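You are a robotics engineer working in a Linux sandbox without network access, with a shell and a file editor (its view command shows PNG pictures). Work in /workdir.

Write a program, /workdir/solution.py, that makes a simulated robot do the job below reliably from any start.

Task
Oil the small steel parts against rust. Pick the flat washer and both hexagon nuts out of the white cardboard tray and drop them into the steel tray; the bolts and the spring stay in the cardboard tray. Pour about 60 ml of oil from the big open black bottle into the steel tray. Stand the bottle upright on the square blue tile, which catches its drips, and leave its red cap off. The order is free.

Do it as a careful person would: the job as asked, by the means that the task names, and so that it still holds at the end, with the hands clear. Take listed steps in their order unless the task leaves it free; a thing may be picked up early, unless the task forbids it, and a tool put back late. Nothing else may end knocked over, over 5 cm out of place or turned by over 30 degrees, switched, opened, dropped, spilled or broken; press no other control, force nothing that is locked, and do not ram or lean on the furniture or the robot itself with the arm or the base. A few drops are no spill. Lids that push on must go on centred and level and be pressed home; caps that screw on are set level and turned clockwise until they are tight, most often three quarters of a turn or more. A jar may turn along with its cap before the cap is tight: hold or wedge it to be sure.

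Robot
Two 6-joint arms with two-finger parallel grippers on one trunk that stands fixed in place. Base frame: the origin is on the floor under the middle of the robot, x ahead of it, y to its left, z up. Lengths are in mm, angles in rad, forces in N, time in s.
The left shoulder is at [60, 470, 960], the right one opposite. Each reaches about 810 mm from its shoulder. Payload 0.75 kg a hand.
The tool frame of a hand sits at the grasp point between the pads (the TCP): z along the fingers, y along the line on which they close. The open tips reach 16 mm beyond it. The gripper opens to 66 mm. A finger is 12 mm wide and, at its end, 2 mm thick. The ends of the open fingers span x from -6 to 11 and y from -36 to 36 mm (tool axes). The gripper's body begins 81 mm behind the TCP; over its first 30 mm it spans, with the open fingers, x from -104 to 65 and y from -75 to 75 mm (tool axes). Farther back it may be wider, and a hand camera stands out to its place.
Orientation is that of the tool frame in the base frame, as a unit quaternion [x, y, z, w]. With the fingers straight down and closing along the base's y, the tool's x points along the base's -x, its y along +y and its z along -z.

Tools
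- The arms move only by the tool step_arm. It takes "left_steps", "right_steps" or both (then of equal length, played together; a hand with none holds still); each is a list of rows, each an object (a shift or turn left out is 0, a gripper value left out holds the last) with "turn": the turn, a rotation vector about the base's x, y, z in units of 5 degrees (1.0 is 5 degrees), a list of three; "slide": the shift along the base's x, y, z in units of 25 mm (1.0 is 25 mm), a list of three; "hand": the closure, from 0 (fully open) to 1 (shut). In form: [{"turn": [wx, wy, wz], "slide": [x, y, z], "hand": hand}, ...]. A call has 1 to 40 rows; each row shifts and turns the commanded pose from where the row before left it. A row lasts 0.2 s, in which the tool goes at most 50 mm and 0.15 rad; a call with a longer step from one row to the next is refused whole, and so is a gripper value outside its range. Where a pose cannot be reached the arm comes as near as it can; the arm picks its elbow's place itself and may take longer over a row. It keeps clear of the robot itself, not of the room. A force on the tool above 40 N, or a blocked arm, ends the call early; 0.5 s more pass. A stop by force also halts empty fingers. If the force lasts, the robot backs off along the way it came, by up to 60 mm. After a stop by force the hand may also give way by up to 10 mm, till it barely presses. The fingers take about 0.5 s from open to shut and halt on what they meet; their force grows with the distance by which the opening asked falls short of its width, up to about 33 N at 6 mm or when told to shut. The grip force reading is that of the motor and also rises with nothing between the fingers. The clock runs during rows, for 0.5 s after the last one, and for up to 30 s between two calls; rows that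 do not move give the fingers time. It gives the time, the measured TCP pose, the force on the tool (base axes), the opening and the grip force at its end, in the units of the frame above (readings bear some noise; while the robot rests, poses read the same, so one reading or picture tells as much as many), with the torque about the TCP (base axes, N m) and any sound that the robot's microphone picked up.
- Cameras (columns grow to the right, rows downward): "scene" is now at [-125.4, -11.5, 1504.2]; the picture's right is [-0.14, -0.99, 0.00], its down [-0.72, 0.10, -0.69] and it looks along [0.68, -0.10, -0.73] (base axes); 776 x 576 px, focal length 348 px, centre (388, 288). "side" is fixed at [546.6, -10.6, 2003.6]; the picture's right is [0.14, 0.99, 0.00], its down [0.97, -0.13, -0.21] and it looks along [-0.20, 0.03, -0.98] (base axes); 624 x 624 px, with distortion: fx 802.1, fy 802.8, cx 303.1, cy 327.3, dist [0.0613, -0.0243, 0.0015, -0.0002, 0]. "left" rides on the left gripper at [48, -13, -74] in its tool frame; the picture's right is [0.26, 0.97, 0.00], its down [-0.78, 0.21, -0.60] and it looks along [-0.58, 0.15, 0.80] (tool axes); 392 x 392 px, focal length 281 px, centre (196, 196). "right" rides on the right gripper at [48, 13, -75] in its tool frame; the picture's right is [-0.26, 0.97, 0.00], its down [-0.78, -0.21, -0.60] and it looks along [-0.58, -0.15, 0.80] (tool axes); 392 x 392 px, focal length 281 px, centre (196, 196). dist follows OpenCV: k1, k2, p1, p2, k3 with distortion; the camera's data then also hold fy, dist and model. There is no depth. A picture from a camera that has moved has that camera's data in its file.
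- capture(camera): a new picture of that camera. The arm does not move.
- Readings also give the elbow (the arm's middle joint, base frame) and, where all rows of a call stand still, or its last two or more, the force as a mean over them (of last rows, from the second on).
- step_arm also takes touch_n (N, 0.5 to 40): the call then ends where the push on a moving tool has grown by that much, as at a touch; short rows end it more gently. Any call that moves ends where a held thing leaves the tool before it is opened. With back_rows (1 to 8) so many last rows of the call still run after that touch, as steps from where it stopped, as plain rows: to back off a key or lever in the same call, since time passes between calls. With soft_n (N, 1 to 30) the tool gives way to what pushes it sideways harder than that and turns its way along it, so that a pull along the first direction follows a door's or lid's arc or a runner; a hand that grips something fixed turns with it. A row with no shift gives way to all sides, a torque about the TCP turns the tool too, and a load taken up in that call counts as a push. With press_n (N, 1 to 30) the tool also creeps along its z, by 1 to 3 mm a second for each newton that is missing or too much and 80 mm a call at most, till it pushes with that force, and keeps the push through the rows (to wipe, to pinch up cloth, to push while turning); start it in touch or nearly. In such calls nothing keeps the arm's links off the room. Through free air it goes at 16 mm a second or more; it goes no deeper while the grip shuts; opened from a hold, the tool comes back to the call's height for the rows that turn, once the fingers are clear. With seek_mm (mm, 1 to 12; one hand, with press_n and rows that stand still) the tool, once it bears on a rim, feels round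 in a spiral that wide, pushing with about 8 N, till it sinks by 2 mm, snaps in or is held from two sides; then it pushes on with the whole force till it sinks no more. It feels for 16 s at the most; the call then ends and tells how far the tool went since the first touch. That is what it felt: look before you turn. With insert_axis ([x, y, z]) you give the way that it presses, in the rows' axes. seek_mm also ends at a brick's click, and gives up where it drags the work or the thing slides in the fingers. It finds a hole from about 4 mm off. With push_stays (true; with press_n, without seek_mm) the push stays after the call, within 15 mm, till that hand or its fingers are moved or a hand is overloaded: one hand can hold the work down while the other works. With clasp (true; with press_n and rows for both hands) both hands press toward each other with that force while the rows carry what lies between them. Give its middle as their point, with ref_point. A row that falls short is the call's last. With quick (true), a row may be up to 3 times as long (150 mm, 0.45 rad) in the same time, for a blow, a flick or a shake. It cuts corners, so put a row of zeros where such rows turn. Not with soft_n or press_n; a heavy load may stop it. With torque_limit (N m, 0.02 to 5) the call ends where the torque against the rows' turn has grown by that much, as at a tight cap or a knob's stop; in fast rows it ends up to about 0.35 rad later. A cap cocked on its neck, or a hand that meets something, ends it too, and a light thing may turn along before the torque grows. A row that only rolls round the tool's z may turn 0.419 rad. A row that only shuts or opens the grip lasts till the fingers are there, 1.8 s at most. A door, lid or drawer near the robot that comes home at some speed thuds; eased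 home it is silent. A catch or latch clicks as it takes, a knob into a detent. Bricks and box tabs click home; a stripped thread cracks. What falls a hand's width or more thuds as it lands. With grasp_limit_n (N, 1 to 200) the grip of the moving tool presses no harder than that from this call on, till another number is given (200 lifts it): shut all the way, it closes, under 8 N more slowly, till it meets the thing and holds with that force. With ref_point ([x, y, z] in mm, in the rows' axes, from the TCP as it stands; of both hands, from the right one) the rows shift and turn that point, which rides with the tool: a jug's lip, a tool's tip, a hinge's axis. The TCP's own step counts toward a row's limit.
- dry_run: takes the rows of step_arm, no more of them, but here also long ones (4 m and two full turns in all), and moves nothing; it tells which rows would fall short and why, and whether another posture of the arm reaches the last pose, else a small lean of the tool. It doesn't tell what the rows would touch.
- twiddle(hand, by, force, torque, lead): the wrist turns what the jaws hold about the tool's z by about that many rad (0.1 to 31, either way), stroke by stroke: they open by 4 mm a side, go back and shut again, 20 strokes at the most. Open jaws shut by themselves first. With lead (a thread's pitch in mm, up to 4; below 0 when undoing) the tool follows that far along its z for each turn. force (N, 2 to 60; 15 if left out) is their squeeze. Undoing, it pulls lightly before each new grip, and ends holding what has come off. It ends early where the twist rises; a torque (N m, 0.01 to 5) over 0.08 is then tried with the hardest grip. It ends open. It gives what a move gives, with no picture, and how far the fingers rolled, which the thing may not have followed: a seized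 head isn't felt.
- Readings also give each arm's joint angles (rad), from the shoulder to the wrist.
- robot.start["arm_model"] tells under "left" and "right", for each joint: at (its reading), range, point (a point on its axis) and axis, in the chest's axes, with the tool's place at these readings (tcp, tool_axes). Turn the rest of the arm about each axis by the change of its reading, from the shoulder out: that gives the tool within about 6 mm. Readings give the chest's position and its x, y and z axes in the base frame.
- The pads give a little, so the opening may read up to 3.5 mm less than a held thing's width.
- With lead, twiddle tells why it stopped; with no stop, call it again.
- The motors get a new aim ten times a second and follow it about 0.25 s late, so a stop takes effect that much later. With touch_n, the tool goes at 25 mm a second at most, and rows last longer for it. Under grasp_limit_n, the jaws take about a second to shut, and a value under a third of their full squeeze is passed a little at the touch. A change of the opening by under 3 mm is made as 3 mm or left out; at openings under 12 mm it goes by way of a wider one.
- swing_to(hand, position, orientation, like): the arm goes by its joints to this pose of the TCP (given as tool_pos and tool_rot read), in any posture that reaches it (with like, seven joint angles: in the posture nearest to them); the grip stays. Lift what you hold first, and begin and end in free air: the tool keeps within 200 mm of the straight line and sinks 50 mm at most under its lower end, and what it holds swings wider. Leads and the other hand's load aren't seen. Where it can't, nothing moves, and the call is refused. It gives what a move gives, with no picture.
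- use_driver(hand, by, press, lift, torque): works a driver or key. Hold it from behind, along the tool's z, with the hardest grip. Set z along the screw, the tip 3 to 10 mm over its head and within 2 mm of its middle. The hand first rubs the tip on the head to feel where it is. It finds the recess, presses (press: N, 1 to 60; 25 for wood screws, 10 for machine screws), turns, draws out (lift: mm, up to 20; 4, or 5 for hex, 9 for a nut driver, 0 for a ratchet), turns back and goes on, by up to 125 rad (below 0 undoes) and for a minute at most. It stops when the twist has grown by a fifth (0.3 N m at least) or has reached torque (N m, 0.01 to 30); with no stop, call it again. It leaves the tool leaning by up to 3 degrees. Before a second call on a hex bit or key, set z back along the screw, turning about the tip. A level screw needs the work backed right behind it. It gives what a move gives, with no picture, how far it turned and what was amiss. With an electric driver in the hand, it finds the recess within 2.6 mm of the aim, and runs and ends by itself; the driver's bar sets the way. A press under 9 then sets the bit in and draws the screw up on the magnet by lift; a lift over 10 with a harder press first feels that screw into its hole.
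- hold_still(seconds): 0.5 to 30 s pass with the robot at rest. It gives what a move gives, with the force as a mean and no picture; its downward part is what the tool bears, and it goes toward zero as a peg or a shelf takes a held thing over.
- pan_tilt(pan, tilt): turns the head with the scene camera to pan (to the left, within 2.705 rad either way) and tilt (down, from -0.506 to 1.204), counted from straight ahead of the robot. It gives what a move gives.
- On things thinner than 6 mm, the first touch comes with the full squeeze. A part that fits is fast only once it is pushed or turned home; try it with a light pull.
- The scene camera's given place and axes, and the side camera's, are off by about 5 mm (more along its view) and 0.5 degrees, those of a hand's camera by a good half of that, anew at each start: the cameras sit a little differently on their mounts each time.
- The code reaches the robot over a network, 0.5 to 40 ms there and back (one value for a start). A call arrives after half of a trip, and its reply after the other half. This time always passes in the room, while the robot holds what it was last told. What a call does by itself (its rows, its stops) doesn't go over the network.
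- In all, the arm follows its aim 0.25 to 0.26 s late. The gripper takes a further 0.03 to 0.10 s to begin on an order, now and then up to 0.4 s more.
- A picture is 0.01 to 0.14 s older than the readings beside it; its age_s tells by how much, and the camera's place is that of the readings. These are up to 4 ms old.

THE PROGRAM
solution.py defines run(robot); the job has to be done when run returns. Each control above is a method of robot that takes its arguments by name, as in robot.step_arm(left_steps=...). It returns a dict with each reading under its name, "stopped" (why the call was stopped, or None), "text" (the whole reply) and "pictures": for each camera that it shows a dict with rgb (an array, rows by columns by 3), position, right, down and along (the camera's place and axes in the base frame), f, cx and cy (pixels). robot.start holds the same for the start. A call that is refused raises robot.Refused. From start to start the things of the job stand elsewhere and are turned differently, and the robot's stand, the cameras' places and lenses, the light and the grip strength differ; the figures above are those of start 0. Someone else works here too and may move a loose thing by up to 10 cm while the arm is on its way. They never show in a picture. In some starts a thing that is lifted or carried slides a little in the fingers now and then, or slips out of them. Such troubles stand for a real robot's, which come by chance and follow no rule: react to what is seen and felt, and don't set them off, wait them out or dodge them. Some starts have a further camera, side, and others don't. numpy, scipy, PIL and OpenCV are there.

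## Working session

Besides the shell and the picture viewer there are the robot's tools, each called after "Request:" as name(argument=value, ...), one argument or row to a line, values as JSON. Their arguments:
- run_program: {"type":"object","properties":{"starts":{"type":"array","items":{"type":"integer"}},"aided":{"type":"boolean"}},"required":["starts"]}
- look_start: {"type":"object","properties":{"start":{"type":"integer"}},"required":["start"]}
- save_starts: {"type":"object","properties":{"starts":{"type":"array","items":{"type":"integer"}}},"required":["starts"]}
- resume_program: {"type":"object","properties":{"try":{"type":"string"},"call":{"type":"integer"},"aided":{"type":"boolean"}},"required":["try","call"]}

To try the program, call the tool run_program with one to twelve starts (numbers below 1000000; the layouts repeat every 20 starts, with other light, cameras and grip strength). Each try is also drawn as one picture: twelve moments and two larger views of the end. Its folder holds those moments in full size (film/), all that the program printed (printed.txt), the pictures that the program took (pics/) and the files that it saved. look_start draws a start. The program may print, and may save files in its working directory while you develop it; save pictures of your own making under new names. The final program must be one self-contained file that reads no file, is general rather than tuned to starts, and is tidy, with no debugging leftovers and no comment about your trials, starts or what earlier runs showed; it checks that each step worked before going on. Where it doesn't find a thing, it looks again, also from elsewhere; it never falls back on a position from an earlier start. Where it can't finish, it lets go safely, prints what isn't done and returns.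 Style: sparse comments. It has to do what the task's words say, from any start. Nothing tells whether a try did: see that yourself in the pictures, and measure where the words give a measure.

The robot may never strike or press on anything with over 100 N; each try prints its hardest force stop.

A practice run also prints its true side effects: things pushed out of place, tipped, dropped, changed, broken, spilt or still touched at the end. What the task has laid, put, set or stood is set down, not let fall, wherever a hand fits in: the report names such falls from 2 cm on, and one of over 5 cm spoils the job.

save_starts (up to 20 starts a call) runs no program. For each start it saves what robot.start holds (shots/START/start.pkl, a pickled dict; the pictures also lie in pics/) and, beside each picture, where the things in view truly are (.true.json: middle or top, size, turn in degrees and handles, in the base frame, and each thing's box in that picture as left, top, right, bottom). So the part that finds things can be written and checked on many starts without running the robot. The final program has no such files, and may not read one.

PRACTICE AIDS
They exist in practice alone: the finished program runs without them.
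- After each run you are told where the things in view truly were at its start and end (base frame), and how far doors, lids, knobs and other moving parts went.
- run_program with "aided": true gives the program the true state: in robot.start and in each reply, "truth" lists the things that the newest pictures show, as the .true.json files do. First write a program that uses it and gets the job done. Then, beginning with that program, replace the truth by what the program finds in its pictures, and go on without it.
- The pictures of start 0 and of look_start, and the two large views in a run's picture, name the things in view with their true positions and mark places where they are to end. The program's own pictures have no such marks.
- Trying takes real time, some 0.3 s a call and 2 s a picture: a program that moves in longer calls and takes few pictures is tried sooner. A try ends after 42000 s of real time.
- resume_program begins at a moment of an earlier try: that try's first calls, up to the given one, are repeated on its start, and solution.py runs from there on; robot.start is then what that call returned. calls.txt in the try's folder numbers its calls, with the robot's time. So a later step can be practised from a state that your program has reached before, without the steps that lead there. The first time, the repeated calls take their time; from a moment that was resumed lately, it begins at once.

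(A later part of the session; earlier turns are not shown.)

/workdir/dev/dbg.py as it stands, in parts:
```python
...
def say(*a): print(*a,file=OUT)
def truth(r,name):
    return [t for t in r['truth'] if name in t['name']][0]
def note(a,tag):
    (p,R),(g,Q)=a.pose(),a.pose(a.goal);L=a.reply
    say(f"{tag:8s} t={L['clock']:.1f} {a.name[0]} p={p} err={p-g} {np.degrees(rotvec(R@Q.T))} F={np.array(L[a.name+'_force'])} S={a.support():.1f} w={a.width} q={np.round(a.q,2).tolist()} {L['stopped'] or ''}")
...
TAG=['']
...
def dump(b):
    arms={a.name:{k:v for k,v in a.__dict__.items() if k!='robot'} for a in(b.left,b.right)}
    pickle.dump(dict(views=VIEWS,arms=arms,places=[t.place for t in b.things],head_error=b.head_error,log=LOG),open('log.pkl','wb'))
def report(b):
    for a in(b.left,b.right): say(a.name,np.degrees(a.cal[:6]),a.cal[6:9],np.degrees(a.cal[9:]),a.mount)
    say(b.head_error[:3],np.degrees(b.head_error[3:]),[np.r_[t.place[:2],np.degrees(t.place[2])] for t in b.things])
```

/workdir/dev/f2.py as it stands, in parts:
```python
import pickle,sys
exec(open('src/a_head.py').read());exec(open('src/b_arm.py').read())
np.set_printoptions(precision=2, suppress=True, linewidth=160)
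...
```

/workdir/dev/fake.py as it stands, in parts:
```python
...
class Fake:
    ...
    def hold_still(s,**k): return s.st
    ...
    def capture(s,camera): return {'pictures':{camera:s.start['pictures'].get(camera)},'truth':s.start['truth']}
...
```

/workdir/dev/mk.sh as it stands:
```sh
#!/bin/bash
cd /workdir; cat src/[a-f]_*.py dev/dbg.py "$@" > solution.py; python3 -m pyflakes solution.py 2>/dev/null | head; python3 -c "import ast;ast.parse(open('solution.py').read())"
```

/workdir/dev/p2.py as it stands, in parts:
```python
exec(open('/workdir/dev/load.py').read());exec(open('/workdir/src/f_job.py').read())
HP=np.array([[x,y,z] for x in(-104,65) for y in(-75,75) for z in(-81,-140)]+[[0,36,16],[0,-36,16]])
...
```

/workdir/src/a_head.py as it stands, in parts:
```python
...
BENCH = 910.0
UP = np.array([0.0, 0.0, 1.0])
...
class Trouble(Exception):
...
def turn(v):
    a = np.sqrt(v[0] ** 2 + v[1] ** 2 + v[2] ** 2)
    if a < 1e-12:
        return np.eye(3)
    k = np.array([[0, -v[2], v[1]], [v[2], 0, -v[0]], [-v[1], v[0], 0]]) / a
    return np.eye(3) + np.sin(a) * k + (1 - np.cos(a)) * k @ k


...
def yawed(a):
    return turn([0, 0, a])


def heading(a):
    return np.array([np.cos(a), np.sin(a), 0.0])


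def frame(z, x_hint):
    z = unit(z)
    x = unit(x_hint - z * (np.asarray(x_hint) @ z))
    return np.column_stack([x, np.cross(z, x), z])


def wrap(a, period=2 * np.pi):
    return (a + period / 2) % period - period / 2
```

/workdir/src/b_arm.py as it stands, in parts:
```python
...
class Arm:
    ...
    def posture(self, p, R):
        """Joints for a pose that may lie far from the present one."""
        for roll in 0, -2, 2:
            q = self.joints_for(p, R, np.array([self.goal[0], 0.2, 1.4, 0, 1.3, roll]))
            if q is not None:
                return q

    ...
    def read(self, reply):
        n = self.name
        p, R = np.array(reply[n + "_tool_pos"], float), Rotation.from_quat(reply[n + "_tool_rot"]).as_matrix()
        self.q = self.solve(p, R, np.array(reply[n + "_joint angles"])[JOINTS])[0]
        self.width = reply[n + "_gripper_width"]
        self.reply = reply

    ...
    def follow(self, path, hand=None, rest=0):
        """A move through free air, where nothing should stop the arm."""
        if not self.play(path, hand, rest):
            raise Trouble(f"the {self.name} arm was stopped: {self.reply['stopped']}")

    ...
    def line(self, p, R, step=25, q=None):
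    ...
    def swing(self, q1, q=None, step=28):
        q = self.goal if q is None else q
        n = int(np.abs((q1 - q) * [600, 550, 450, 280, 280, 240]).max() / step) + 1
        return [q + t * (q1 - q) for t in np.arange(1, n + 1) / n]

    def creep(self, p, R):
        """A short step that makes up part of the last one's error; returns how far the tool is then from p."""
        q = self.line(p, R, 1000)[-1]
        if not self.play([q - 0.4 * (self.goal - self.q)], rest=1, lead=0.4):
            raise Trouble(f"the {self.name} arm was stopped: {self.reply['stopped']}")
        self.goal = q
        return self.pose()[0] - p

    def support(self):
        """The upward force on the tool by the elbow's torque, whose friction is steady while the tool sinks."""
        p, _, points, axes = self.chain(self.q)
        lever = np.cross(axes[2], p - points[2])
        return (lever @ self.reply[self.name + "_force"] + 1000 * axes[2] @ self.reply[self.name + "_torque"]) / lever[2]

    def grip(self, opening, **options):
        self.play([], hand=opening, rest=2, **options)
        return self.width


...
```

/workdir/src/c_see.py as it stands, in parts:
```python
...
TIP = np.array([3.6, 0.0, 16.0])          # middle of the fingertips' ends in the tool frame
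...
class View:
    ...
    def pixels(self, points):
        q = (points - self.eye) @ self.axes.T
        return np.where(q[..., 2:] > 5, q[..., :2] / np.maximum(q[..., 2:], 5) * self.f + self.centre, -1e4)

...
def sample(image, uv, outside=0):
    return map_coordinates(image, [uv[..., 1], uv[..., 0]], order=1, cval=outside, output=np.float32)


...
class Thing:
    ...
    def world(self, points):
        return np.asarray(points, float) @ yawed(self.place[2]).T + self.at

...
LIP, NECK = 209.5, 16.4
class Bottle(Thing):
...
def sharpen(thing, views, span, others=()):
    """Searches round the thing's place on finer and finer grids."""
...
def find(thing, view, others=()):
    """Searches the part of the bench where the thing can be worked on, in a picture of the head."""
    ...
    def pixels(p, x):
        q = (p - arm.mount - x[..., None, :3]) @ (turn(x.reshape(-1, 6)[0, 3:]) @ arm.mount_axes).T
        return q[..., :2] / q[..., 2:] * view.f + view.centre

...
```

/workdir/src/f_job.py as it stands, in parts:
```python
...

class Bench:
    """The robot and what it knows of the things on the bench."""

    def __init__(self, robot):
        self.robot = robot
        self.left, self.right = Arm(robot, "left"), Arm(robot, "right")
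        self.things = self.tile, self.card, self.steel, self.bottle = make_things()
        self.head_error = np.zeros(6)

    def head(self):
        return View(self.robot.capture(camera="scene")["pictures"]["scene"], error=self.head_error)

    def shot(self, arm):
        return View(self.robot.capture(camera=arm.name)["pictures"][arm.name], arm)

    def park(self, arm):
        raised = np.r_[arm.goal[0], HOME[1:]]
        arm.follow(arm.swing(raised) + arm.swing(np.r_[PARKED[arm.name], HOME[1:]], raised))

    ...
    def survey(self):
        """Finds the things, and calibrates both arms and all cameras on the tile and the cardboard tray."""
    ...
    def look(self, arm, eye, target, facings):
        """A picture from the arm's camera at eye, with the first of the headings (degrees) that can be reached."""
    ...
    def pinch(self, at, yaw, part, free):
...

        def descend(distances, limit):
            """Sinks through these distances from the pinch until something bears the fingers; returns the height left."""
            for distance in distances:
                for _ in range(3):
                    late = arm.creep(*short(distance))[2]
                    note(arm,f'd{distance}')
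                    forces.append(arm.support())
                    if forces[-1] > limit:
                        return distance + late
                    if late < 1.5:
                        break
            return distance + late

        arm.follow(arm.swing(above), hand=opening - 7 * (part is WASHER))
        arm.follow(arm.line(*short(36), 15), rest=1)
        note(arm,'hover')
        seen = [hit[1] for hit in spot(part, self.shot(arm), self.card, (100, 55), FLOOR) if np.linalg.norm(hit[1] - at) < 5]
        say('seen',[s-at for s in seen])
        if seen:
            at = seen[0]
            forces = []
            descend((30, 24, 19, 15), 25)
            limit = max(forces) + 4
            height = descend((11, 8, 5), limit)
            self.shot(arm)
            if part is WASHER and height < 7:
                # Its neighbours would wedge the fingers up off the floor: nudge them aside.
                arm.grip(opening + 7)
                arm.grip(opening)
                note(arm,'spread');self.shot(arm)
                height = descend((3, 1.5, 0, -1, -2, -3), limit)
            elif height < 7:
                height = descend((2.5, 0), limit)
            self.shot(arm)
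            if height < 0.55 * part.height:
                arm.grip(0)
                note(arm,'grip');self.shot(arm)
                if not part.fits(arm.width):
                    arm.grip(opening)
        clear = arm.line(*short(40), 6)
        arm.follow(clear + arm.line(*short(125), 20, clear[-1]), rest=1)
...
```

```bash
cd /workdir; python3 - <<'E'
s=open('src/b_arm.py').read()
s=s.replace('''    def support(self):''','''    def sink(self, pose_at, distances, limit):
        """Creeps through pose_at(distance) until the support passes limit; returns the height left and the most support felt."""
        most = -np.inf
        for distance in distances:
            for _ in range(3):
                late = self.creep(*pose_at(distance))[2]
                note(self,f'd{distance}')
                most = max(most, self.support())
                if most > limit:
                    return distance + late, most
                if late < 1.5:
                    break
        return distance + late, most

    def support(self):''')
open('src/b_arm.py','w').write(s)
s=open('src/f_job.py').read()
a=s.index('        def descend');b=s.index('        arm.follow(arm.swing(above)')
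s=s[:a]+s[b:]
s=s.replace("forces = []\n            descend((30, 24, 19, 15), 25)\n            limit = max(forces) + 4\n            height = descend((11, 8, 5), limit)","limit = arm.sink(short, (30, 24, 19, 15), 25)[1] + 4\n            height = arm.sink(short, (11, 8, 5), limit)[0]")
s=s.replace("descend((3, 1.5, 0, -1, -2, -3), limit)","arm.sink(short, (3, 1.5, 0, -1, -2, -3), limit)[0]").replace("descend((2.5, 0), limit)","arm.sink(short, (2.5, 0), limit)[0]")
s+='''
    def stays(self, thing, views):
        """Looks for the thing round its place; returns whether it is still there, and else takes its new place."""
        old = thing.place.copy()
        here = sharpen(thing, views, 14, self.things)
        near = thing.place.copy()
        there = find(thing, views[0], self.things)
        away = np.linalg.norm((thing.place - old)[:2]) > 12 or abs(wrap(thing.place[2] - old[2], thing.period)) > 0.2
        if away:
            there = sharpen(thing, views, 14, self.things)
        say('stays',thing.name,round(here,3),round(there,3),near-old,np.degrees(near-old)[2].round(1),thing.place-old)
        if away and there > 1.15 * here:
            return False
        thing.place[:] = near
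        return True

    def take(self, grasp, width):
        """Grips the bottle at the pose that grasp() gives for its present place; returns whether it is held."""
        arm, bottle = self.right, self.bottle

        def short(distance):
            return p - distance * R[:, 2], R

        p, R = grasp()
        arm.follow(arm.line(*short(110), 20), hand=66, rest=1)
        note(arm,'pre')
        if not self.stays(bottle, [self.head(), self.shot(arm)]):
            return False
        p, R = grasp()
        limit = arm.sink(short, (100, 88, 76), 25)[1] + 8
        if arm.sink(short, (62, 48, 34, 20, 10, 4, 0), limit)[0] < 3:
            self.shot(arm)
            arm.grip(0)
            note(arm,'grip');self.shot(arm)
            if abs(arm.width - width) < 4:
                p, R = arm.pose()
                foot = R.T @ (bottle.at - p) * [1, 0, 1]
                self.hold = foot, R.T @ yawed(bottle.place[2])
                return True
        self.let_go()
        return False

    def let_go(self):
        arm = self.right
        self.hold, arm.load = None, 0.0
        arm.grip(66)
        p, R = arm.pose()
        arm.follow(arm.line(p - 110 * R[:, 2], R, 12))

    def holding(self, foot, attitude):
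        """The right hand's pose with the held bottle's foot there."""
        R = attitude @ self.hold[1].T
        return foot - R @ self.hold[0], R

    def carry(self, poses, step=15):
        arm, path = self.right, [self.right.goal]
        arm.load = 3.0
        for pose in poses:
            path += arm.line(*self.holding(*pose), step, path[-1])
        width = arm.width
        arm.follow(path[1:], rest=1)
        note(arm,'carry')
        if arm.width < width - 6:
            raise Trouble("the bottle slipped out of the fingers")

    def set_down(self, yaw):
        """Lowers the bottle, which hangs over the tile, until the tile bears it."""
        arm = self.right

        def above(height):
            return self.holding(self.tile.at + (8 + height) * UP, yawed(yaw))

        while not self.stays(self.tile, [self.head()]):
            self.carry([(self.tile.at + 24 * UP, yawed(yaw))])
        limit = arm.sink(above, (13, 10, 7), 25)[1] + 5
        arm.sink(above, np.arange(4, -12, -1.5), limit)
        p, R = arm.pose()
        self.bottle.place[:] = *(p + R @ self.hold[0])[:2], yaw
        self.bottle.foot = BENCH + 8
        self.shot(arm)
        self.let_go()
        self.shot(arm)

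    def onto_tile(self, yaw):
        """Carries the bottle by its neck, low over the bench, onto the tile, and turns its wide side along yaw."""
        arm, bottle = self.right, self.bottle
        start = bottle.place[2]
        spin = wrap(yaw - start, np.pi)
        facing = bearing(bottle.at - arm.shoulder) - spin / 5
        p, R = by_neck(bottle.at, facing)
        q = arm.posture(p - 110 * R[:, 2] + 40 * UP, R)
        arm.follow(arm.swing(q), hand=66)
        if not self.take(lambda: by_neck(bottle.at, facing), 2 * NECK - 2):
            return False
        start = bottle.place[2]
        spin += wrap(yaw - start - spin, np.pi)
        low, goal = bottle.at * [1, 1, 0] + (BENCH + 24) * UP, self.tile.at + 24 * UP
        self.carry([(low + t * (goal - low), yawed(start + spin * max(0, 1.5 * t - 0.5))) for t in np.linspace(0, 1, 7)], 10)
        self.set_down(start + spin)
        bottle.place[2] = yaw
        return True

    def tipped(self, yaw, tilt):
        """Foot and attitude of the held bottle with that tilt, its lip over the steel tray and all clear of the rim."""
        attitude = turn(-tilt * heading(yaw)) @ yawed(yaw)
        hand = (np.array(list(itertools.product((-104, 65), (-75, 75), (-81, -111)))) - self.hold[0]) @ self.hold[1]
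        lowest = (np.vstack([hand, *self.bottle.parts]) @ attitude[2]).min()
        share = min(tilt / np.radians(55), 1)
        lip = share * self.spout() + (1 - share) * self.tile.at
        return np.r_[(lip - attitude @ [0, NECK, LIP])[:2], BENCH + 100 - lowest], attitude

    def spout(self):
        return self.steel.at + yawed(wrap(self.steel.place[2], np.pi)) @ [-55, -22, 0]
'''
s=s.replace("        self.head_error = np.zeros(6)\n","        self.head_error = np.zeros(6)\n        self.hold = None                  # the held bottle's foot and attitude in the right hand's frame\n")
s=s.replace('''

class Bench:''','''SLANT = np.radians(37)                    # how steeply the fingers point down at the bottle


def slanted(facing):
    return frame(np.cos(SLANT) * heading(facing) - np.sin(SLANT) * UP, -UP)


def by_neck(foot, facing):
    return foot + 7 * heading(facing) + 198 * UP - slanted(facing) @ TIP, slanted(facing)


def by_body(foot, facing):
    return foot - 4 * heading(facing) + 110 * UP, slanted(facing)


class Bench:''')
open('src/f_job.py','w').write(s)
s=open('src/a_head.py').read()
s=s.replace('''def frame(z''','''def bearing(v):
    return np.arctan2(v[1], v[0])


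def frame(z''')
open('src/a_head.py','w').write(s)
E
cat >> dev/dbg.py <<'E'
def where(b,tag):
    r=b.robot.capture(camera='scene')
    if 'truth' not in r: return
    try:
        t,u=truth(r,'motor oil'),truth(r,'wall tile')
        say('TRUE',tag,'bottle-tile',(np.array(t['centre'])-u['centre']),'yaw',t['yaw']%180,'tilt',t['tilt'],'| est',(b.bottle.place-b.tile.place)[:2],round(np.degrees(b.bottle.place[2])%180,1))
    except IndexError: say('TRUE',tag,'not seen')
E
cat > dev/e10.py <<'E'
def run(robot):
    b=Bench(robot);l,r=b.left,b.right;D=np.radians
    try:
        b.survey();report(b);where(b,'start')
        TAG[0]='neck';H=D(40)
        say(b.onto_tile(H));where(b,'on tile')
        TAG[0]='side'
        say(b.take(lambda:by_body(b.bottle.at,b.bottle.place[2]),55));where(b,'held')
        H=b.bottle.place[2]
        b.carry([(b.bottle.at+40*UP,yawed(H)),b.tipped(H,0)]+[b.tipped(H,D(t)) for t in(15,30,45,55,65)]);where(b,'tipped')
        TAG[0]='watch'
        b.look(l,b.card.at+[-40,60,330],b.card.at,(185,205,225))
        b.look(l,b.steel.at+[-120,150,270],b.steel.at+[-10,0,44],(135,150,165,185));note(l,'watch')
        TAG[0]='pour';first=b.shot(l);first=b.shot(l);th=65;n=0
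        def amber(v):
            r_,g_,b_=np.moveaxis(cv2.GaussianBlur(v.rgb,(0,0),1),2,0);return np.log((r_+g_+20)/(2*b_+20))
        grid=b.steel.world(np.dstack([*np.meshgrid(np.arange(-100,0,1.),np.arange(-50,30,1.)),np.full((80,100),44)]))
        def tilt(): return np.degrees(np.arccos((r.pose()[1]@b.hold[1])[2,2]))
        while th<110:
            th+=3 if th<80 else .5
            r.creep(*b.holding(*b.tipped(H,D(th))));v=b.shot(l)
            wet=(sample(amber(v)-amber(first),v.pixels(grid))>.12).sum();say('tilt',th,round(tilt(),2),r.reply['clock'],wet)
            if wet>60: break
        for k in range(6):
            for i in range(10):
                r.read(robot.hold_still(seconds=1 if i<5 else 3));b.shot(l);say('tilt',th,round(tilt(),2),r.reply['clock'])
            th+=1;r.creep(*b.holding(*b.tipped(H,D(th))))
        b.carry([b.tipped(H,D(t)) for t in(85,75,65)]);TAG[0]='after'
        for i in range(3): r.read(robot.hold_still(seconds=5));b.shot(l)
        b.carry([b.tipped(H,D(t)) for t in(55,45,30,15,0)]+[(b.tile.at+24*UP,yawed(H))])
        TAG[0]='down';b.set_down(H);where(b,'end')
        b.park(r)
    except Trouble as e: say('TROUBLE',e)
    finally: dump(b)
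E
dev/mk.sh dev/e10.py; cat dev/fake.py | head -40
```

```text
# kinematic stand-in for the robot, to catch crashes before a real try
import pickle,sys,os,json,glob,numpy as np
from scipy.spatial.transform import Rotation
class Fake:
    class Refused(Exception): pass
    def __init__(s,n,Arm):
        s.start=pickle.load(open(f'/workdir/shots/{n}/start.pkl','rb'));T={}
        for f in glob.glob(f'/workdir/shots/{n}/pics/*.true.json'):
            for t in json.load(open(f))['things']: T[(t['name'],tuple(t['centre']))]=t
        s.start['truth']=list(T.values());s.st=dict(s.start);s.n=0;s.trace=[]
        s.A={h:Arm(s,h) for h in('left','right')};s.cmd={h:list(a.chain(a.aim)[:2]) for h,a in s.A.items()};s.q={h:a.aim.copy() for h,a in s.A.items()}
    def step_arm(s,**k):
        s.n+=1;s.st=dict(s.st);s.st['stopped']=None;s.st['text']=''
        for h in s.A:
            a=s.A[h];rows=k.get(h+'_steps',[])
            for r in rows:
                p,R=s.cmd[h];s.cmd[h]=[p+25*np.array(r.get('slide',[0,0,0])),Rotation.from_rotvec(np.radians(5*np.array(r.get('turn',[0,0,0.])))).as_matrix()@R]
                s.q[h]=a.solve(*s.cmd[h],s.q[h])[0];s.trace.append((s.n,h,s.q[h].copy()));s.st['clock']+=.2
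                if 'hand' in r: s.st[h+'_gripper_width']=66*(1-r['hand'])
            if rows:
                q=s.q[h]-np.array([0,-.012,-.006,0,0,0]);p,R=a.chain(q)[:2]
                s.st[h+'_tool_pos']=p.tolist();s.st[h+'_tool_rot']=Rotation.from_matrix(R).as_quat().tolist();s.st[h+'_joint angles']=np.insert(q,2,0).tolist()
        s.st['clock']+=.5
        return s.st
    def hold_still(s,**k): return s.st
    def pan_tilt(s,**k): return s.st
    def capture(s,camera): return {'pictures':{camera:s.start['pictures'].get(camera)},'truth':s.start['truth']}
if __name__=='__main__':
    os.chdir('/tmp');g={};exec(open('/workdir/solution.py').read(),g)
    r=Fake(int(sys.argv[1]),g['Arm']);g['run'](r);print(r.n,'calls',r.st['clock']);os.system('cut -c1-200 /tmp/out.txt | tail -%s'%(sys.argv[2] if len(sys.argv)>2 else 5))
```

```bash
cd /workdir; cat > dev/fake2.py <<'E'
# crash check with perception stubbed out
import sys,os
exec(open('/workdir/dev/fake.py').read().split("if __name__")[0])
ld={};exec(open('/workdir/dev/load.py').read(),ld)
os.chdir('/tmp')
for s in map(int,sys.argv[1].split(',')):
    g={};exec(open('/workdir/solution.py').read(),g);B=g['Bench']
    def survey(b):
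        for a in(b.left,b.right): b.park(a)
        b.tile.place[:]=ld['true'](s,'wall tile');b.bottle.place[:]=ld['true'](s,'motor oil')
        b.card.place[:]=np.array([330,80,1.68])+ld['OFF'](s);b.steel.place[:]=np.array([490,80,0])+ld['OFF'](s)
    B.survey=survey;B.stays=lambda *a:True
    grip=g['Arm'].grip
    def fg(a,o,**k):
        grip(a,o,**k)
        if o==0:
            z=a.pose()[0][2];w=31 if z>1080 else 55 if z>980 else 17
            a.width=a.robot.st[a.name+'_gripper_width']=w
        return a.width
    g['Arm'].grip=fg
    r=Fake(s,g['Arm']);g['run'](r);Q=np.array([t[2] for t in r.trace if t[1]=='right']);print(s,r.n,'calls',round(r.st['clock']),'min elbow',Q[:,2].min().round(2),'min q6',Q[:,4].min().round(2),end=' ');sys.stdout.flush();os.system('grep TROUBLE /tmp/out.txt || echo')
E
python3 dev/fake2.py 0,1,2,3,4,5,9,12,14,15
```

```text
0 138 calls 165 min elbow 0.48 min q6 0.29 
1 144 calls 177 min elbow 1.16 min q6 0.29 
2 139 calls 168 min elbow 1.16 min q6 0.34 
3 138 calls 171 min elbow 1.16 min q6 0.23 
4 144 calls 177 min elbow 0.82 min q6 0.31 
5 139 calls 168 min elbow 0.82 min q6 0.38 
9 144 calls 174 min elbow 0.82 min q6 0.34 
12 139 calls 173 min elbow 0.99 min q6 0.27 
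14 138 calls 168 min elbow 1.16 min q6 0.27 
15 138 calls 169 min elbow 1.15 min q6 0.34 
```

Request:
run_program(
  starts=[2,0,3],
  aided=true,
)

```text
start 2: the program ran to its end; ended at 370 s after 282 calls; force stops 0; side effects: none; picture: runs/016_start2/film.png
truly, at the start (base frame, mm): M10 washer middle [320.0, 129.0, 915.0], turned -83.0 degrees; steel parts tray middle [490.0, 80.0, 973.0], turned 180.0 degrees; M10 nut middle [297.0, 51.0, 918.0], turned -85.0 degrees; M10 nut middle [313.0, 159.0, 918.0], turned -86.0 degrees; motor oil bottle middle [479.0, -160.0, 1021.0], turned -139.0 degrees; wall tile middle [306.0, -177.0, 914.0], turned -177.0 degrees; front catch of the bit case middle [367.0, 338.0, 1166.0], turned to -0.0 degrees (shut 0.0, open 80.0); bit case middle [450.0, 374.0, 1052.0], turned -90.0 degrees; oil filter middle [350.0, 590.0, 945.0], turned -180.0 degrees; bit case lid middle [450.0, 309.0, 1033.0], turned to -0.0 degrees (shut 0.0, open 88.0); rear catch of the bit case middle [533.0, 338.0, 1166.0], turned to -0.0 degrees (shut 0.0, open 80.0); planter trough middle [548.0, -470.0, 985.0], turned -90.0 degrees; threadlock bottle middle [350.0, 700.0, 945.0], turned -180.0 degrees; lid middle [400.0, 260.0, 921.0], turned -180.0 degrees; brake pad middle [470.0, 647.0, 915.0], turned -180.0 degrees; M8 x 40 bolt middle [287.0, 143.0, 921.0], turned -80.0 degrees
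truly, at the end (base frame, mm): M10 washer middle [317.0, 129.0, 915.0], turned -83.0 degrees; steel parts tray middle [484.0, 80.0, 971.0], turned 179.0 degrees; M10 nut middle [295.0, 51.0, 918.0], turned -84.0 degrees; M10 nut middle [311.0, 159.0, 918.0], turned -85.0 degrees; motor oil bottle middle [305.0, -175.0, 1029.0], turned -138.0 degrees; wall tile middle [306.0, -177.0, 914.0], turned -177.0 degrees; bit case lid middle [450.0, 309.0, 1033.0], turned to -0.0 degrees (shut 0.0, open 88.0); M8 x 30 bolt middle [448.0, 130.0, 960.0], turned 176.0 degrees; front catch of the bit case middle [367.0, 338.0, 1166.0], turned to -0.0 degrees (shut 0.0, open 80.0); 42 mm ball bearing middle [492.0, 113.0, 958.0], turned 176.0 degrees; lid middle [400.0, 260.0, 921.0], turned -180.0 degrees; rear catch of the bit case middle [533.0, 338.0, 1166.0], turned to -0.0 degrees (shut 0.0, open 80.0); bit case middle [450.0, 374.0, 1052.0], turned -90.0 degrees; 30 mm spring middle [317.0, 93.0, 921.0], turned -88.0 degrees; cardboard parts tray middle [328.0, 81.0, 930.0], turned -84.0 degrees; M8 x 40 bolt middle [285.0, 143.0, 921.0], turned -80.0 degrees
truly, parts that move: front catch of the bit case turns from 0 (shut) to 80 (open) degrees: -0 at the start, -0 to -0 on the way, -0 at the end; bit case lid turns from 0 (shut) to 88 (open) degrees: -0 at the start, -0 to -0 on the way, -0 at the end; rear catch of the bit case turns from 0 (shut) to 80 (open) degrees: -0 at the start, -0 to -0 on the way, -0 at the end; far bench drawer slides from 0 (shut) to 416 (open) mm: 0 at the start, 0 to 0 on the way, 0 at the end

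start 0: the program ran to its end; ended at 389 s after 318 calls; force stops 0; side effects: oil bottle is still touched; picture: runs/016_start0/film.png
truly, at the start (base frame, mm): M10 washer middle [370.0, 179.0, 915.0], turned -83.0 degrees; steel parts tray middle [540.0, 130.0, 973.0], turned 180.0 degrees; M10 nut middle [347.0, 101.0, 918.0], turned -85.0 degrees; M10 nut middle [363.0, 209.0, 918.0], turned -86.0 degrees; motor oil bottle middle [543.0, -85.0, 1021.0], turned -148.0 degrees; wall tile middle [367.0, -124.0, 914.0], turned 12.0 degrees; front catch of the bit case middle [417.0, 388.0, 1166.0], turned to -0.0 degrees (shut 0.0, open 80.0); M8 x 40 bolt middle [337.0, 193.0, 921.0], turned -80.0 degrees; M8 x 40 bolt middle [345.0, 139.0, 921.0], turned -80.0 degrees; 30 mm spring middle [369.0, 143.0, 921.0], turned -88.0 degrees; cardboard parts tray middle [380.0, 130.0, 930.0], turned -84.0 degrees; bit case lid middle [500.0, 359.0, 1033.0], turned to -0.0 degrees (shut 0.0, open 88.0); M6 x 20 bolt middle [349.0, 70.0, 920.0], turned -81.0 degrees; M8 x 30 bolt middle [503.0, 179.0, 962.0], turned 177.0 degrees; lid middle [450.0, 310.0, 921.0], turned -180.0 degrees; rear catch of the bit case middle [583.0, 388.0, 1166.0], turned to -0.0 degrees (shut 0.0, open 80.0)
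truly, at the end (base frame, mm): M10 washer middle [369.0, 179.0, 915.0], turned -83.0 degrees; steel parts tray middle [537.0, 130.0, 972.0], turned 180.0 degrees; M10 nut middle [346.0, 101.0, 918.0], turned -84.0 degrees; M10 nut middle [362.0, 209.0, 918.0], turned -86.0 degrees; motor oil bottle middle [364.0, -123.0, 1029.0], turned -131.0 degrees; wall tile middle [367.0, -124.0, 914.0], turned 12.0 degrees; bit case lid middle [500.0, 359.0, 1033.0], turned to -0.0 degrees (shut 0.0, open 88.0); M8 x 30 bolt middle [501.0, 179.0, 961.0], turned 177.0 degrees; front catch of the bit case middle [417.0, 388.0, 1166.0], turned to -0.0 degrees (shut 0.0, open 80.0); 42 mm ball bearing middle [545.0, 163.0, 960.0], turned 177.0 degrees; lid middle [450.0, 310.0, 921.0], turned -180.0 degrees; rear catch of the bit case middle [583.0, 388.0, 1166.0], turned to -0.0 degrees (shut 0.0, open 80.0); 30 mm spring middle [368.0, 143.0, 921.0], turned -88.0 degrees; cardboard parts tray middle [379.0, 130.0, 930.0], turned -84.0 degrees; bit case middle [500.0, 424.0, 1052.0], turned -90.0 degrees; M8 x 40 bolt middle [336.0, 193.0, 921.0], turned -80.0 degrees
truly, parts that move: front catch of the bit case turns from 0 (shut) to 80 (open) degrees: -0 at the start, -0 to -0 on the way, -0 at the end; bit case lid turns from 0 (shut) to 88 (open) degrees: -0 at the start, -0 to -0 on the way, -0 at the end; rear catch of the bit case turns from 0 (shut) to 80 (open) degrees: -0 at the start, -0 to -0 on the way, -0 at the end; far bench drawer slides from 0 (shut) to 416 (open) mm: 0 at the start, 0 to 0 on the way, 0 at the end

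start 3: the program ran to its end; ended at 131 s after 68 calls; force stops 1, the hardest at 40 N; side effects: oil bottle tipped; oil bottle is still touched; picture: runs/016_start3/film.png
truly, at the start (base frame, mm): M10 washer middle [320.0, 129.0, 915.0], turned -83.0 degrees; steel parts tray middle [490.0, 80.0, 973.0], turned 180.0 degrees; M10 nut middle [313.0, 159.0, 918.0], turned -86.0 degrees; motor oil bottle middle [511.0, -106.0, 1021.0], turned -72.0 degrees; wall tile middle [346.0, -198.0, 914.0], turned 169.0 degrees; front catch of the bit case middle [367.0, 338.0, 1166.0], turned to -0.0 degrees (shut 0.0, open 80.0); bit case middle [450.0, 374.0, 1052.0], turned -90.0 degrees; oil filter middle [350.0, 590.0, 945.0], turned -180.0 degrees; bit case lid middle [450.0, 309.0, 1033.0], turned to -0.0 degrees (shut 0.0, open 88.0); rear catch of the bit case middle [533.0, 338.0, 1166.0], turned to -0.0 degrees (shut 0.0, open 80.0); planter trough middle [548.0, -470.0, 985.0], turned -90.0 degrees; threadlock bottle middle [350.0, 700.0, 945.0], turned -180.0 degrees; lid middle [400.0, 260.0, 921.0], turned -180.0 degrees; brake pad middle [470.0, 647.0, 915.0], turned -180.0 degrees; M8 x 30 bolt middle [453.0, 129.0, 962.0], turned 177.0 degrees; grease tin middle [350.0, 850.0, 957.0], turned -180.0 degrees
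truly, at the end (base frame, mm): M10 washer middle [320.0, 129.0, 915.0], turned -83.0 degrees; steel parts tray middle [491.0, 82.0, 974.0], turned 180.0 degrees; M10 nut middle [297.0, 51.0, 918.0], turned -85.0 degrees; M10 nut middle [313.0, 159.0, 918.0], turned -86.0 degrees; motor oil bottle middle [526.0, 90.0, 1061.0], turned -72.0 degrees; wall tile middle [346.0, -198.0, 914.0], turned 169.0 degrees; 42 mm ball bearing middle [498.0, 114.0, 959.0], turned 177.0 degrees; M8 x 30 bolt middle [454.0, 130.0, 961.0], turned 177.0 degrees; front catch of the bit case middle [367.0, 338.0, 1166.0], turned to -0.0 degrees (shut 0.0, open 80.0); orange rag middle [670.0, 2.0, 942.0], turned -70.0 degrees; bit case lid middle [450.0, 309.0, 1033.0], turned to -0.0 degrees (shut 0.0, open 88.0); cardboard parts tray middle [330.0, 80.0, 930.0], turned -84.0 degrees; 30 mm spring middle [319.0, 93.0, 921.0], turned -88.0 degrees; lid middle [400.0, 260.0, 921.0], turned -180.0 degrees; rear catch of the bit case middle [533.0, 338.0, 1166.0], turned to -0.0 degrees (shut 0.0, open 80.0); M8 x 40 bolt middle [295.0, 89.0, 921.0], turned -80.0 degrees
truly, parts that move: front catch of the bit case turns from 0 (shut) to 80 (open) degrees: -0 at the start, -0 to -0 on the way, -0 at the end; bit case lid turns from 0 (shut) to 88 (open) degrees: -0 at the start, -0 to -0 on the way, -0 at the end; rear catch of the bit case turns from 0 (shut) to 80 (open) degrees: -0 at the start, -0 to -0 on the way, -0 at the end; far bench drawer slides from 0 (shut) to 416 (open) mm: 0 at the start, 0 to 0 on the way, 0 at the end
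```

```bash
cd /workdir; for s in 3 0 2; do echo == $s; grep -v "^tilt\|^d[0-9]" runs/016_start$s/out.txt | sed -n 6,40p | cut -c1-200; done; tail -12 runs/016_start3/out.txt | cut -c1-180
```

```text
== 3
[-1.   1.   9.3] [-0.   0.3 -0.2] [array([ 341.9, -199.5,  -11.3]), array([326.1,  78.7,  96. ]), array([485.2,  79. , 180. ]), array([ 505.9, -107. ,  106.9])]
TRUE start bottle-tile [165.  92. 107.] yaw 108.0 tilt 0 | est [164.   92.5] 106.9
pre      t=83.0 r p=[ 451.3 -180.3 1183.3] err=[ 1.  -0.7 -3.4] [ 0.1  0.  -0.3] F=[13.6  7.4  8.3] S=9.9 w=66.1 q=[0.49, -0.07, 1.51, 0.48, 0.85, -0.52] 
stays oil bottle 0.269 0.341 [-1.1  1.1 -0. ] -2.3 [-1.4  1.1 -0.1]
False
TRUE on tile bottle-tile [165.  92. 107.] yaw 108.0 tilt 0 | est [162.9  93.7] 104.6
pre      t=104.3 r p=[ 529.9 -193.  1084.7] err=[ 1.9  1.8 -1.5] [-0.5 -0.2 -0.8] F=[-27.3  -4.6  -8.6] S=-14.7 w=66.1 q=[0.23, 0.64, 0.79, 0.96, 1.64, -1.43] 
stays oil bottle 0.267 0.327 [0.8 0.6 0.1] 4.1 [-0.4 -0.  -0. ]
grip     t=120.9 r p=[ 506.6 -109.8 1018.7] err=[-0.3 -0.7 -1.3] [-0.1  0.1  0.1] F=[5.  0.5 6. ] S=7.1 w=55.4 q=[0.39, 0.72, 0.88, 0.96, 1.49, -1.52] 
True
TRUE held bottle-tile [165.  92. 108.] yaw 108.0 tilt 0 | est [163.8  94.2] 108.7
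TROUBLE the right arm was stopped: stopped in row 3 (right hand): the force on the tool passed its limit at 40 N (the readings are from after the stop); the commanded pose is now the measured one
== 0
[ 2.2 -1.6 -2.2] [-0.1 -0.6  0.1] [array([ 365.8, -125.1,  101.9]), array([381.5, 129.5,  95.5]), array([540.6, 128.6, 179.5]), array([542. , -86.8,  32.3])]
TRUE start bottle-tile [176.  39. 107.] yaw 32.0 tilt 0 | est [176.1  38.2] 32.3
pre      t=84.8 r p=[ 469.1 -139.9 1181.7] err=[ 0.2  1.9 -5. ] [-0.5  0.1  0.1] F=[16.2 11.9 10.6] S=12.8 w=66.1 q=[0.7, 0.03, 1.4, -0.06, 0.77, 0.07] 
stays oil bottle 0.245 0.306 [ 0.6  0.  -0.1] -4.8 [-2.9  0.6 -0. ]
grip     t=103.0 r p=[ 540.   -87.8 1122.6] err=[0.3 1.2 2.1] [ 0.4 -0.2  0.1] F=[-11.3  -9.4   0.4] S=-3.4 w=33.9 q=[0.69, 0.32, 1.2, -0.04, 0.67, 0.06] 
carry    t=109.2 r p=[ 364.9 -128.3 1144.8] err=[ 0.  -0.7 -1.8] [-0.1  0.6 -0.2] F=[12.8 13.   3.3] S=8.3 w=33.6 q=[0.83, -0.21, 1.79, 0.06, 0.62, -0.06] 
stays blue tile 0.261 0.262 [-2.1  0.6 -0. ] -0.3 [-2.5  0.5 -1.6]
d-0.5    t=117.9 r p=[ 361.6 -126.7 1132.7] err=[-1.2  0.4  2.7] [ 0.2 -0.3  0.2] F=[12.  12.4  7.2] S=11.0 w=33.6 q=[0.84, -0.22, 1.84, 0.05, 0.55, -0.06] 
d-0.5    t=118.9 r p=[ 362.1 -126.9 1132.7] err=[-0.6  0.2  2.6] [ 0.6 -0.4 -0.1] F=[10.2 10.9  7.1] S=10.3 w=33.6 q=[0.85, -0.22, 1.85, 0.05, 0.54, -0.05] 
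d-0.5    t=119.8 r p=[ 361.9 -126.7 1132.7] err=[-0.8  0.4  2.6] [ 0.6 -0.4  0.1] F=[3.4 5.1 1.1] S=3.8 w=33.1 q=[0.84, -0.22, 1.85, 0.05, 0.54, -0.06] 
d-2.0    t=120.7 r p=[ 362.6 -127.8 1132.6] err=[-0.1 -0.7  4. ] [ 0.7 -0.2 -0.4] F=[3.  1.2 5.1] S=5.4 w=32.8 q=[0.84, -0.22, 1.85, 0.05, 0.54, -0.05] 
d-2.0    t=121.6 r p=[ 361.9 -126.7 1132.7] err=[-0.9  0.4  4.2] [ 0.6 -0.4  0.2] F=[-2.9  0.3 -0.4] S=0.3 w=32.8 q=[0.84, -0.22, 1.85, 0.06, 0.55, -0.06] 
d-2.0    t=122.5 r p=[ 361.9 -126.8 1132.7] err=[-0.9  0.3  4.2] [ 0.7 -0.3  0.3] F=[0.9 4.1 6.7] S=8.3 w=32.8 q=[0.84, -0.22, 1.85, 0.06, 0.54, -0.07] 
d-3.5    t=123.5 r p=[ 363.4 -127.8 1132.6] err=[ 0.6 -0.7  5.5] [ 1.  -0.3 -0.5] F=[ 5.5  5.1 14. ] S=15.2 w=33.3 q=[0.84, -0.22, 1.85, 0.05, 0.54, -0.04] 
True
TRUE on tile bottle-tile [ -3.   0. 115.] yaw 49.0 tilt 0 | est [1.7 3. ] 40.0
pre      t=130.2 r p=[ 296.4 -180.3 1095.9] err=[1.4 0.3 1.7] [ 0.8 -0.2  0.7] F=[ 1.6 -0.9  8.2] S=7.2 w=65.5 q=[1.02, -0.47, 2.18, -0.45, 0.53, 0.58] 
stays oil bottle 0.218 0.287 [-0.3 -3.5  0.2] 10.2 [ 0.  -3.1  0.2]
grip     t=144.1 r p=[ 362.4 -126.5 1028.1] err=[-0.2  1.5  0.1] [ 0.  -0.2  0.1] F=[ -9.  -10.1   0.5] S=-5.8 w=55.4 q=[0.84, -0.13, 2.11, 0.15, 0.22, -0.18] 
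True
TRUE held bottle-tile [ -2.   0. 116.] yaw 49.0 tilt 0 | est [ 1.4 -0.5] 50.2
carry    t=150.7 r p=[ 554.7   47.9 1071.1] err=[-3.3  5.1 -8.1] [0.6 0.5 0.1] F=[12.6 20.6  0.2] S=2.7 w=55.4 q=[0.99, 0.8, 0.79, -1.19, 0.7, 0.08] 
TRUE tipped bottle-tile [189. 177. 158.] yaw 50.0 tilt 64 | est [ 1.4 -0.5] 50.2
watch    t=157.0 l p=[ 462.   223.8 1106.3] err=[-2.7  1.2 -5.9] [0.1 0.2 0.1] F=[ 3.3 -2.7  7.6] S=8.1 w=66.1 q=[0.36, 0.3, 1.06, 0.44, 1.67, -0.41] 
carry    t=353.1 r p=[ 556.1   44.7 1085.8] err=[-1.9  2.   6.5] [ 0.7 -0.2  0.3] F=[ 9.9 16.3 -4.9] S=-3.3 w=55.4 q=[0.99, 0.78, 0.78, -1.17, 0.7, 0.05] 
carry    t=376.0 r p=[ 360.6 -134.  1045.9] err=[-1.1 -7.4  1.9] [-0.4 -0.4 -0.2] F=[ 1.6 -0.2  7.7] S=7.0 w=55.4 q=[0.83, -0.18, 2.09, 0.11, 0.28, -0.14] 
stays blue tile 0.359 0.359 [-0.6 -0.6 -0. ] -0.3 [-0.1 -0.5 -0. ]
d-0.5    t=383.5 r p=[ 360.8 -126.8 1028.1] err=[-0.4  0.3  0.6] [ 0.2 -0.2  0. ] F=[-3.1 -0.3  3.4] S=2.4 w=55.4 q=[0.84, -0.14, 2.12, 0.15, 0.21, -0.17] 
d-2.0    t=384.4 r p=[ 360.9 -126.4 1028. ] err=[-0.3  0.8  1.9] [ 0.3 -0.2  0.2] F=[-1.2 -0.9  8.1] S=5.7 w=55.4 q=[0.84, -0.14, 2.12, 0.17, 0.21, -0.19] 
d-2.0    t=385.3 r p=[ 360.9 -126.4 1028. ] err=[-0.2  0.8  1.9] [ 0.3 -0.1  0.1] F=[1.2 1.  9. ] S=8.4 w=55.4 q=[0.84, -0.14, 2.12, 0.16, 0.21, -0.18] 
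d-2.0    t=386.2 r p=[ 361.  -126.4 1028. ] err=[-0.1  0.8  1.9] [ 0.3 -0.1  0.1] F=[0.9 0.9 9. ] S=8.5 w=55.4 q=[0.84, -0.14, 2.12, 0.16, 0.21, -0.18] 
d-3.5    t=387.2 r p=[ 361.5 -126.4 1028. ] err=[0.4 0.8 3.5] [ 0.4  0.  -0.4] F=[-0.8 -2.3  9.6] S=6.8 w=55.4 q=[0.85, -0.14, 2.12, 0.13, 0.21, -0.15] 
d-3.5    t=388.1 r p=[ 361.5 -125.9 1027.8] err=[0.4 1.3 3.3] [ 0.5 -0.3  0.1] F=[ 1.7 -1.2 11. ] S=10.3 w=55.4 q=[0.84, -0.13, 2.12, 0.17, 0.2, -0.19] 
d-3.5    t=389.0 r p=[ 361.7 -126.1 1028. ] err=[0.5 1.  3.4] [ 0.6 -0.4 -0.4] F=[ 0.1 -0.6 11.4] S=10.2 w=55.4 q=[0.85, -0.14, 2.12, 0.13, 0.2, -0.14] 
TROUBLE the right arm cannot reach [ 361. -127. 1023.]
== 2
[ 2.4 -1.5 -0.6] [ 0.1 -0.3  0.5] [array([ 307.6, -181. ,    3. ]), array([332.7,  76.2,  95.8]), array([491.7,  75.7,  -0.3]), array([ 479.9, -164. ,   41.8])]
TRUE start bottle-tile [173.  17. 107.] yaw 41.0 tilt 0 | est [172.2  17. ] 41.8
pre      t=84.9 r p=[ 406.5 -216.  1184.5] err=[ 0.2  2.3 -2.2] [-0.3 -0.2  0.4] F=[12.6  6.3  9.4] S=10.8 w=66.0 q=[0.6, -0.31, 1.74, 0.12, 0.77, 0.0] 
stays oil bottle 0.267 0.321 [-1.5  2.1 -0. ] -2.0 [-0.4  2.   0.1]
grip     t=101.0 r p=[ 477.  -163.5 1121.7] err=[1.5 0.5 1.2] [ 0.  -0.1 -0.1] F=[-9.5 -6.4 -0.4] S=-3.8 w=35.4 q=[0.6, -0.02, 1.66, 0.12, 0.57, 0.01] 
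False
TRUE on tile bottle-tile [173.  17. 107.] yaw 41.0 tilt 0 | est [170.7  19.1] 39.7
pre      t=106.8 r p=[ 406.9 -220.  1088.9] err=[-0.8  0.6  2.7] [-0.1 -0.5  0.3] F=[1.5 0.5 7.1] S=6.8 w=66.0 q=[0.55, -0.3, 2.06, 0.32, 0.46, -0.24] 
stays oil bottle 0.224 0.309 [ 2.1 -0.6  0.1] 6.1 [-1.3 -0.1 -0. ]
grip     t=120.5 r p=[ 478.5 -165.  1021. ] err=[0.8 0.3 1. ] [ 0.5  0.2 -0.3] F=[-9.1 -7.4  0.7] S=-6.3 w=55.6 q=[0.52, 0.06, 1.9, 0.77, 0.33, -0.75] 
True
TRUE held bottle-tile [172.  20. 108.] yaw 41.0 tilt 1 | est [172.8  18.5] 45.8
carry    t=128.8 r p=[ 501.4  -13.2 1058.8] err=[ -2.3   2.3 -20.9] [-1.   2.7  0.1] F=[3.3 1.5 2.6] S=4.0 w=55.7 q=[1.0, 0.49, 1.33, -1.28, 0.77, 0.44] 
TRUE tipped bottle-tile [194. 172. 145.] yaw 44.0 tilt 64 | est [172.8  18.5] 45.8
watch    t=135.1 l p=[ 414.2  171.2 1116.5] err=[ 0.2 -0.3 -0.4] [0.4 0.5 0.2] F=[ 17.7 -10.7  10. ] S=16.8 w=66.0 q=[0.56, 0.25, 1.11, 0.3, 1.64, -0.12] 
carry    t=322.7 r p=[ 503.3  -15.9 1080.2] err=[-0.4 -0.3  0.5] [ 0.3  0.3 -0.3] F=[ -1.2   0.5 -11.3] S=-11.5 w=55.4 q=[1.0, 0.47, 1.32, -1.31, 0.78, 0.46] 
carry    t=345.7 r p=[ 304.9 -186.6 1051.6] err=[-1.1 -2.8  6.6] [ 0.5 -1.3  0.5] F=[ 0.8 -0.2  7.4] S=6.5 w=55.4 q=[0.87, -0.46, 2.33, -0.12, 0.32, 0.29] 
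stays blue tile 0.261 0.261 [-1.4  1.4  0. ] 0.3 [-1.6  1.5  0. ]
d-0.5    t=354.5 r p=[ 305.4 -182.2 1030.3] err=[0.8 0.3 1.8] [-0.  -0.4 -0.2] F=[-0.7  2.1  8.5] S=8.1 w=55.3 q=[0.89, -0.42, 2.36, -0.23, 0.27, 0.43] 
d-0.5    t=355.4 r p=[ 305.4 -181.7 1030.3] err=[0.7 0.8 1.8] [ 0.2 -0.3  0.3] F=[-0.1  2.4  8.8] S=8.7 w=55.3 q=[0.88, -0.42, 2.36, -0.18, 0.26, 0.38] 
d-0.5    t=356.4 r p=[ 305.5 -181.6 1030.3] err=[0.8 0.8 1.8] [ 0.3 -0.4  0.3] F=[1.8 3.6 6.4] S=9.0 w=55.4 q=[0.88, -0.42, 2.36, -0.19, 0.26, 0.38] 
d-2.0    t=357.3 r p=[ 305.5 -181.7 1030.1] err=[0.9 0.7 3.1] [ 0.6 -0.4 -0.1] F=[ 3.7  3.1 10.7] S=13.4 w=55.4 q=[0.88, -0.42, 2.37, -0.21, 0.25, 0.41] 
TRUE end bottle-tile [ -1.   2. 115.] yaw 42.0 tilt 0 | est [1.7 2. ] 45.8
d34      t=113.1 r p=[ 514.8 -134.5 1040.4] err=[-0.9  0.3 -0.1] [ 0.  -0.3  0. ] F=[27.4  8.1  2.7] S=11.6 w=66.1 q=[0.34, 0.7, 0.83, 0.96, 1.56, -1.5] 
d20      t=114.0 r p=[ 511.2 -124.1 1035.4] err=[-0.8  0.1  3.4] [ 0.2 -0.2 -0.1] F=[20.5  7.   3.6] S=10.4 w=66.1 q=[0.36, 0.7, 0.85, 0.96, 1.53, -1.5] 
d20      t=115.0 r p=[ 511.  -123.7 1033.3] err=[-1.1  0.6  1.3] [-0.1 -0.1 -0.3] F=[-11.6  -4.1  -4.7] S=-8.7 w=66.1 q=[0.36, 0.7, 0.86, 0.96, 1.52, -1.5] 
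d10      t=115.9 r p=[ 508.1 -114.5 1032.1] err=[-1.4  2.2  6.1] [ 0.2 -0.8  0.2] F=[-10.8  -5.2   0. ] S=-4.4 w=66.1 q=[0.38, 0.7, 0.86, 0.96, 1.5, -1.51] 
d10      t=116.8 r p=[ 509.  -114.9 1027.8] err=[-0.5  1.8  1.8] [ 0.1 -0.4  0.1] F=[-8.4 -2.9  1.6] S=-1.0 w=66.1 q=[0.38, 0.71, 0.86, 0.96, 1.5, -1.51] 
d10      t=117.7 r p=[ 509.5 -116.3 1027. ] err=[-0.   0.4  1. ] [ 0.1 -0.3  0.1] F=[-2.2  0.   3.5] S=3.5 w=66.1 q=[0.37, 0.71, 0.86, 0.96, 1.51, -1.51] 
d4       t=118.7 r p=[ 509.1 -114.3 1023.7] err=[ 1.2 -2.2  1.2] [-0.  -0.3  0.1] F=[4.7 0.  6. ] S=6.7 w=66.1 q=[0.38, 0.72, 0.87, 0.96, 1.5, -1.51] 
d0       t=119.6 r p=[ 506.6 -109.8 1018.7] err=[-0.3 -0.7 -1.3] [-0.1  0.1  0.1] F=[6.  1.3 4.6] S=6.2 w=66.1 q=[0.39, 0.72, 0.88, 0.96, 1.49, -1.52] 
grip     t=120.9 r p=[ 506.6 -109.8 1018.7] err=[-0.3 -0.7 -1.3] [-0.1  0.1  0.1] F=[5.  0.5 6. ] S=7.1 w=55.4 q=[0.39, 0.72, 0.88, 0.96, 1.49, -1.52] 
True
TRUE held bottle-tile [165.  92. 108.] yaw 108.0 tilt 0 | est [163.8  94.2] 108.7
TROUBLE the right arm was stopped: stopped in row 3 (right hand): the force on the tool passed its limit at 40 N (the readings are from after the stop); the commanded pose is now t
```

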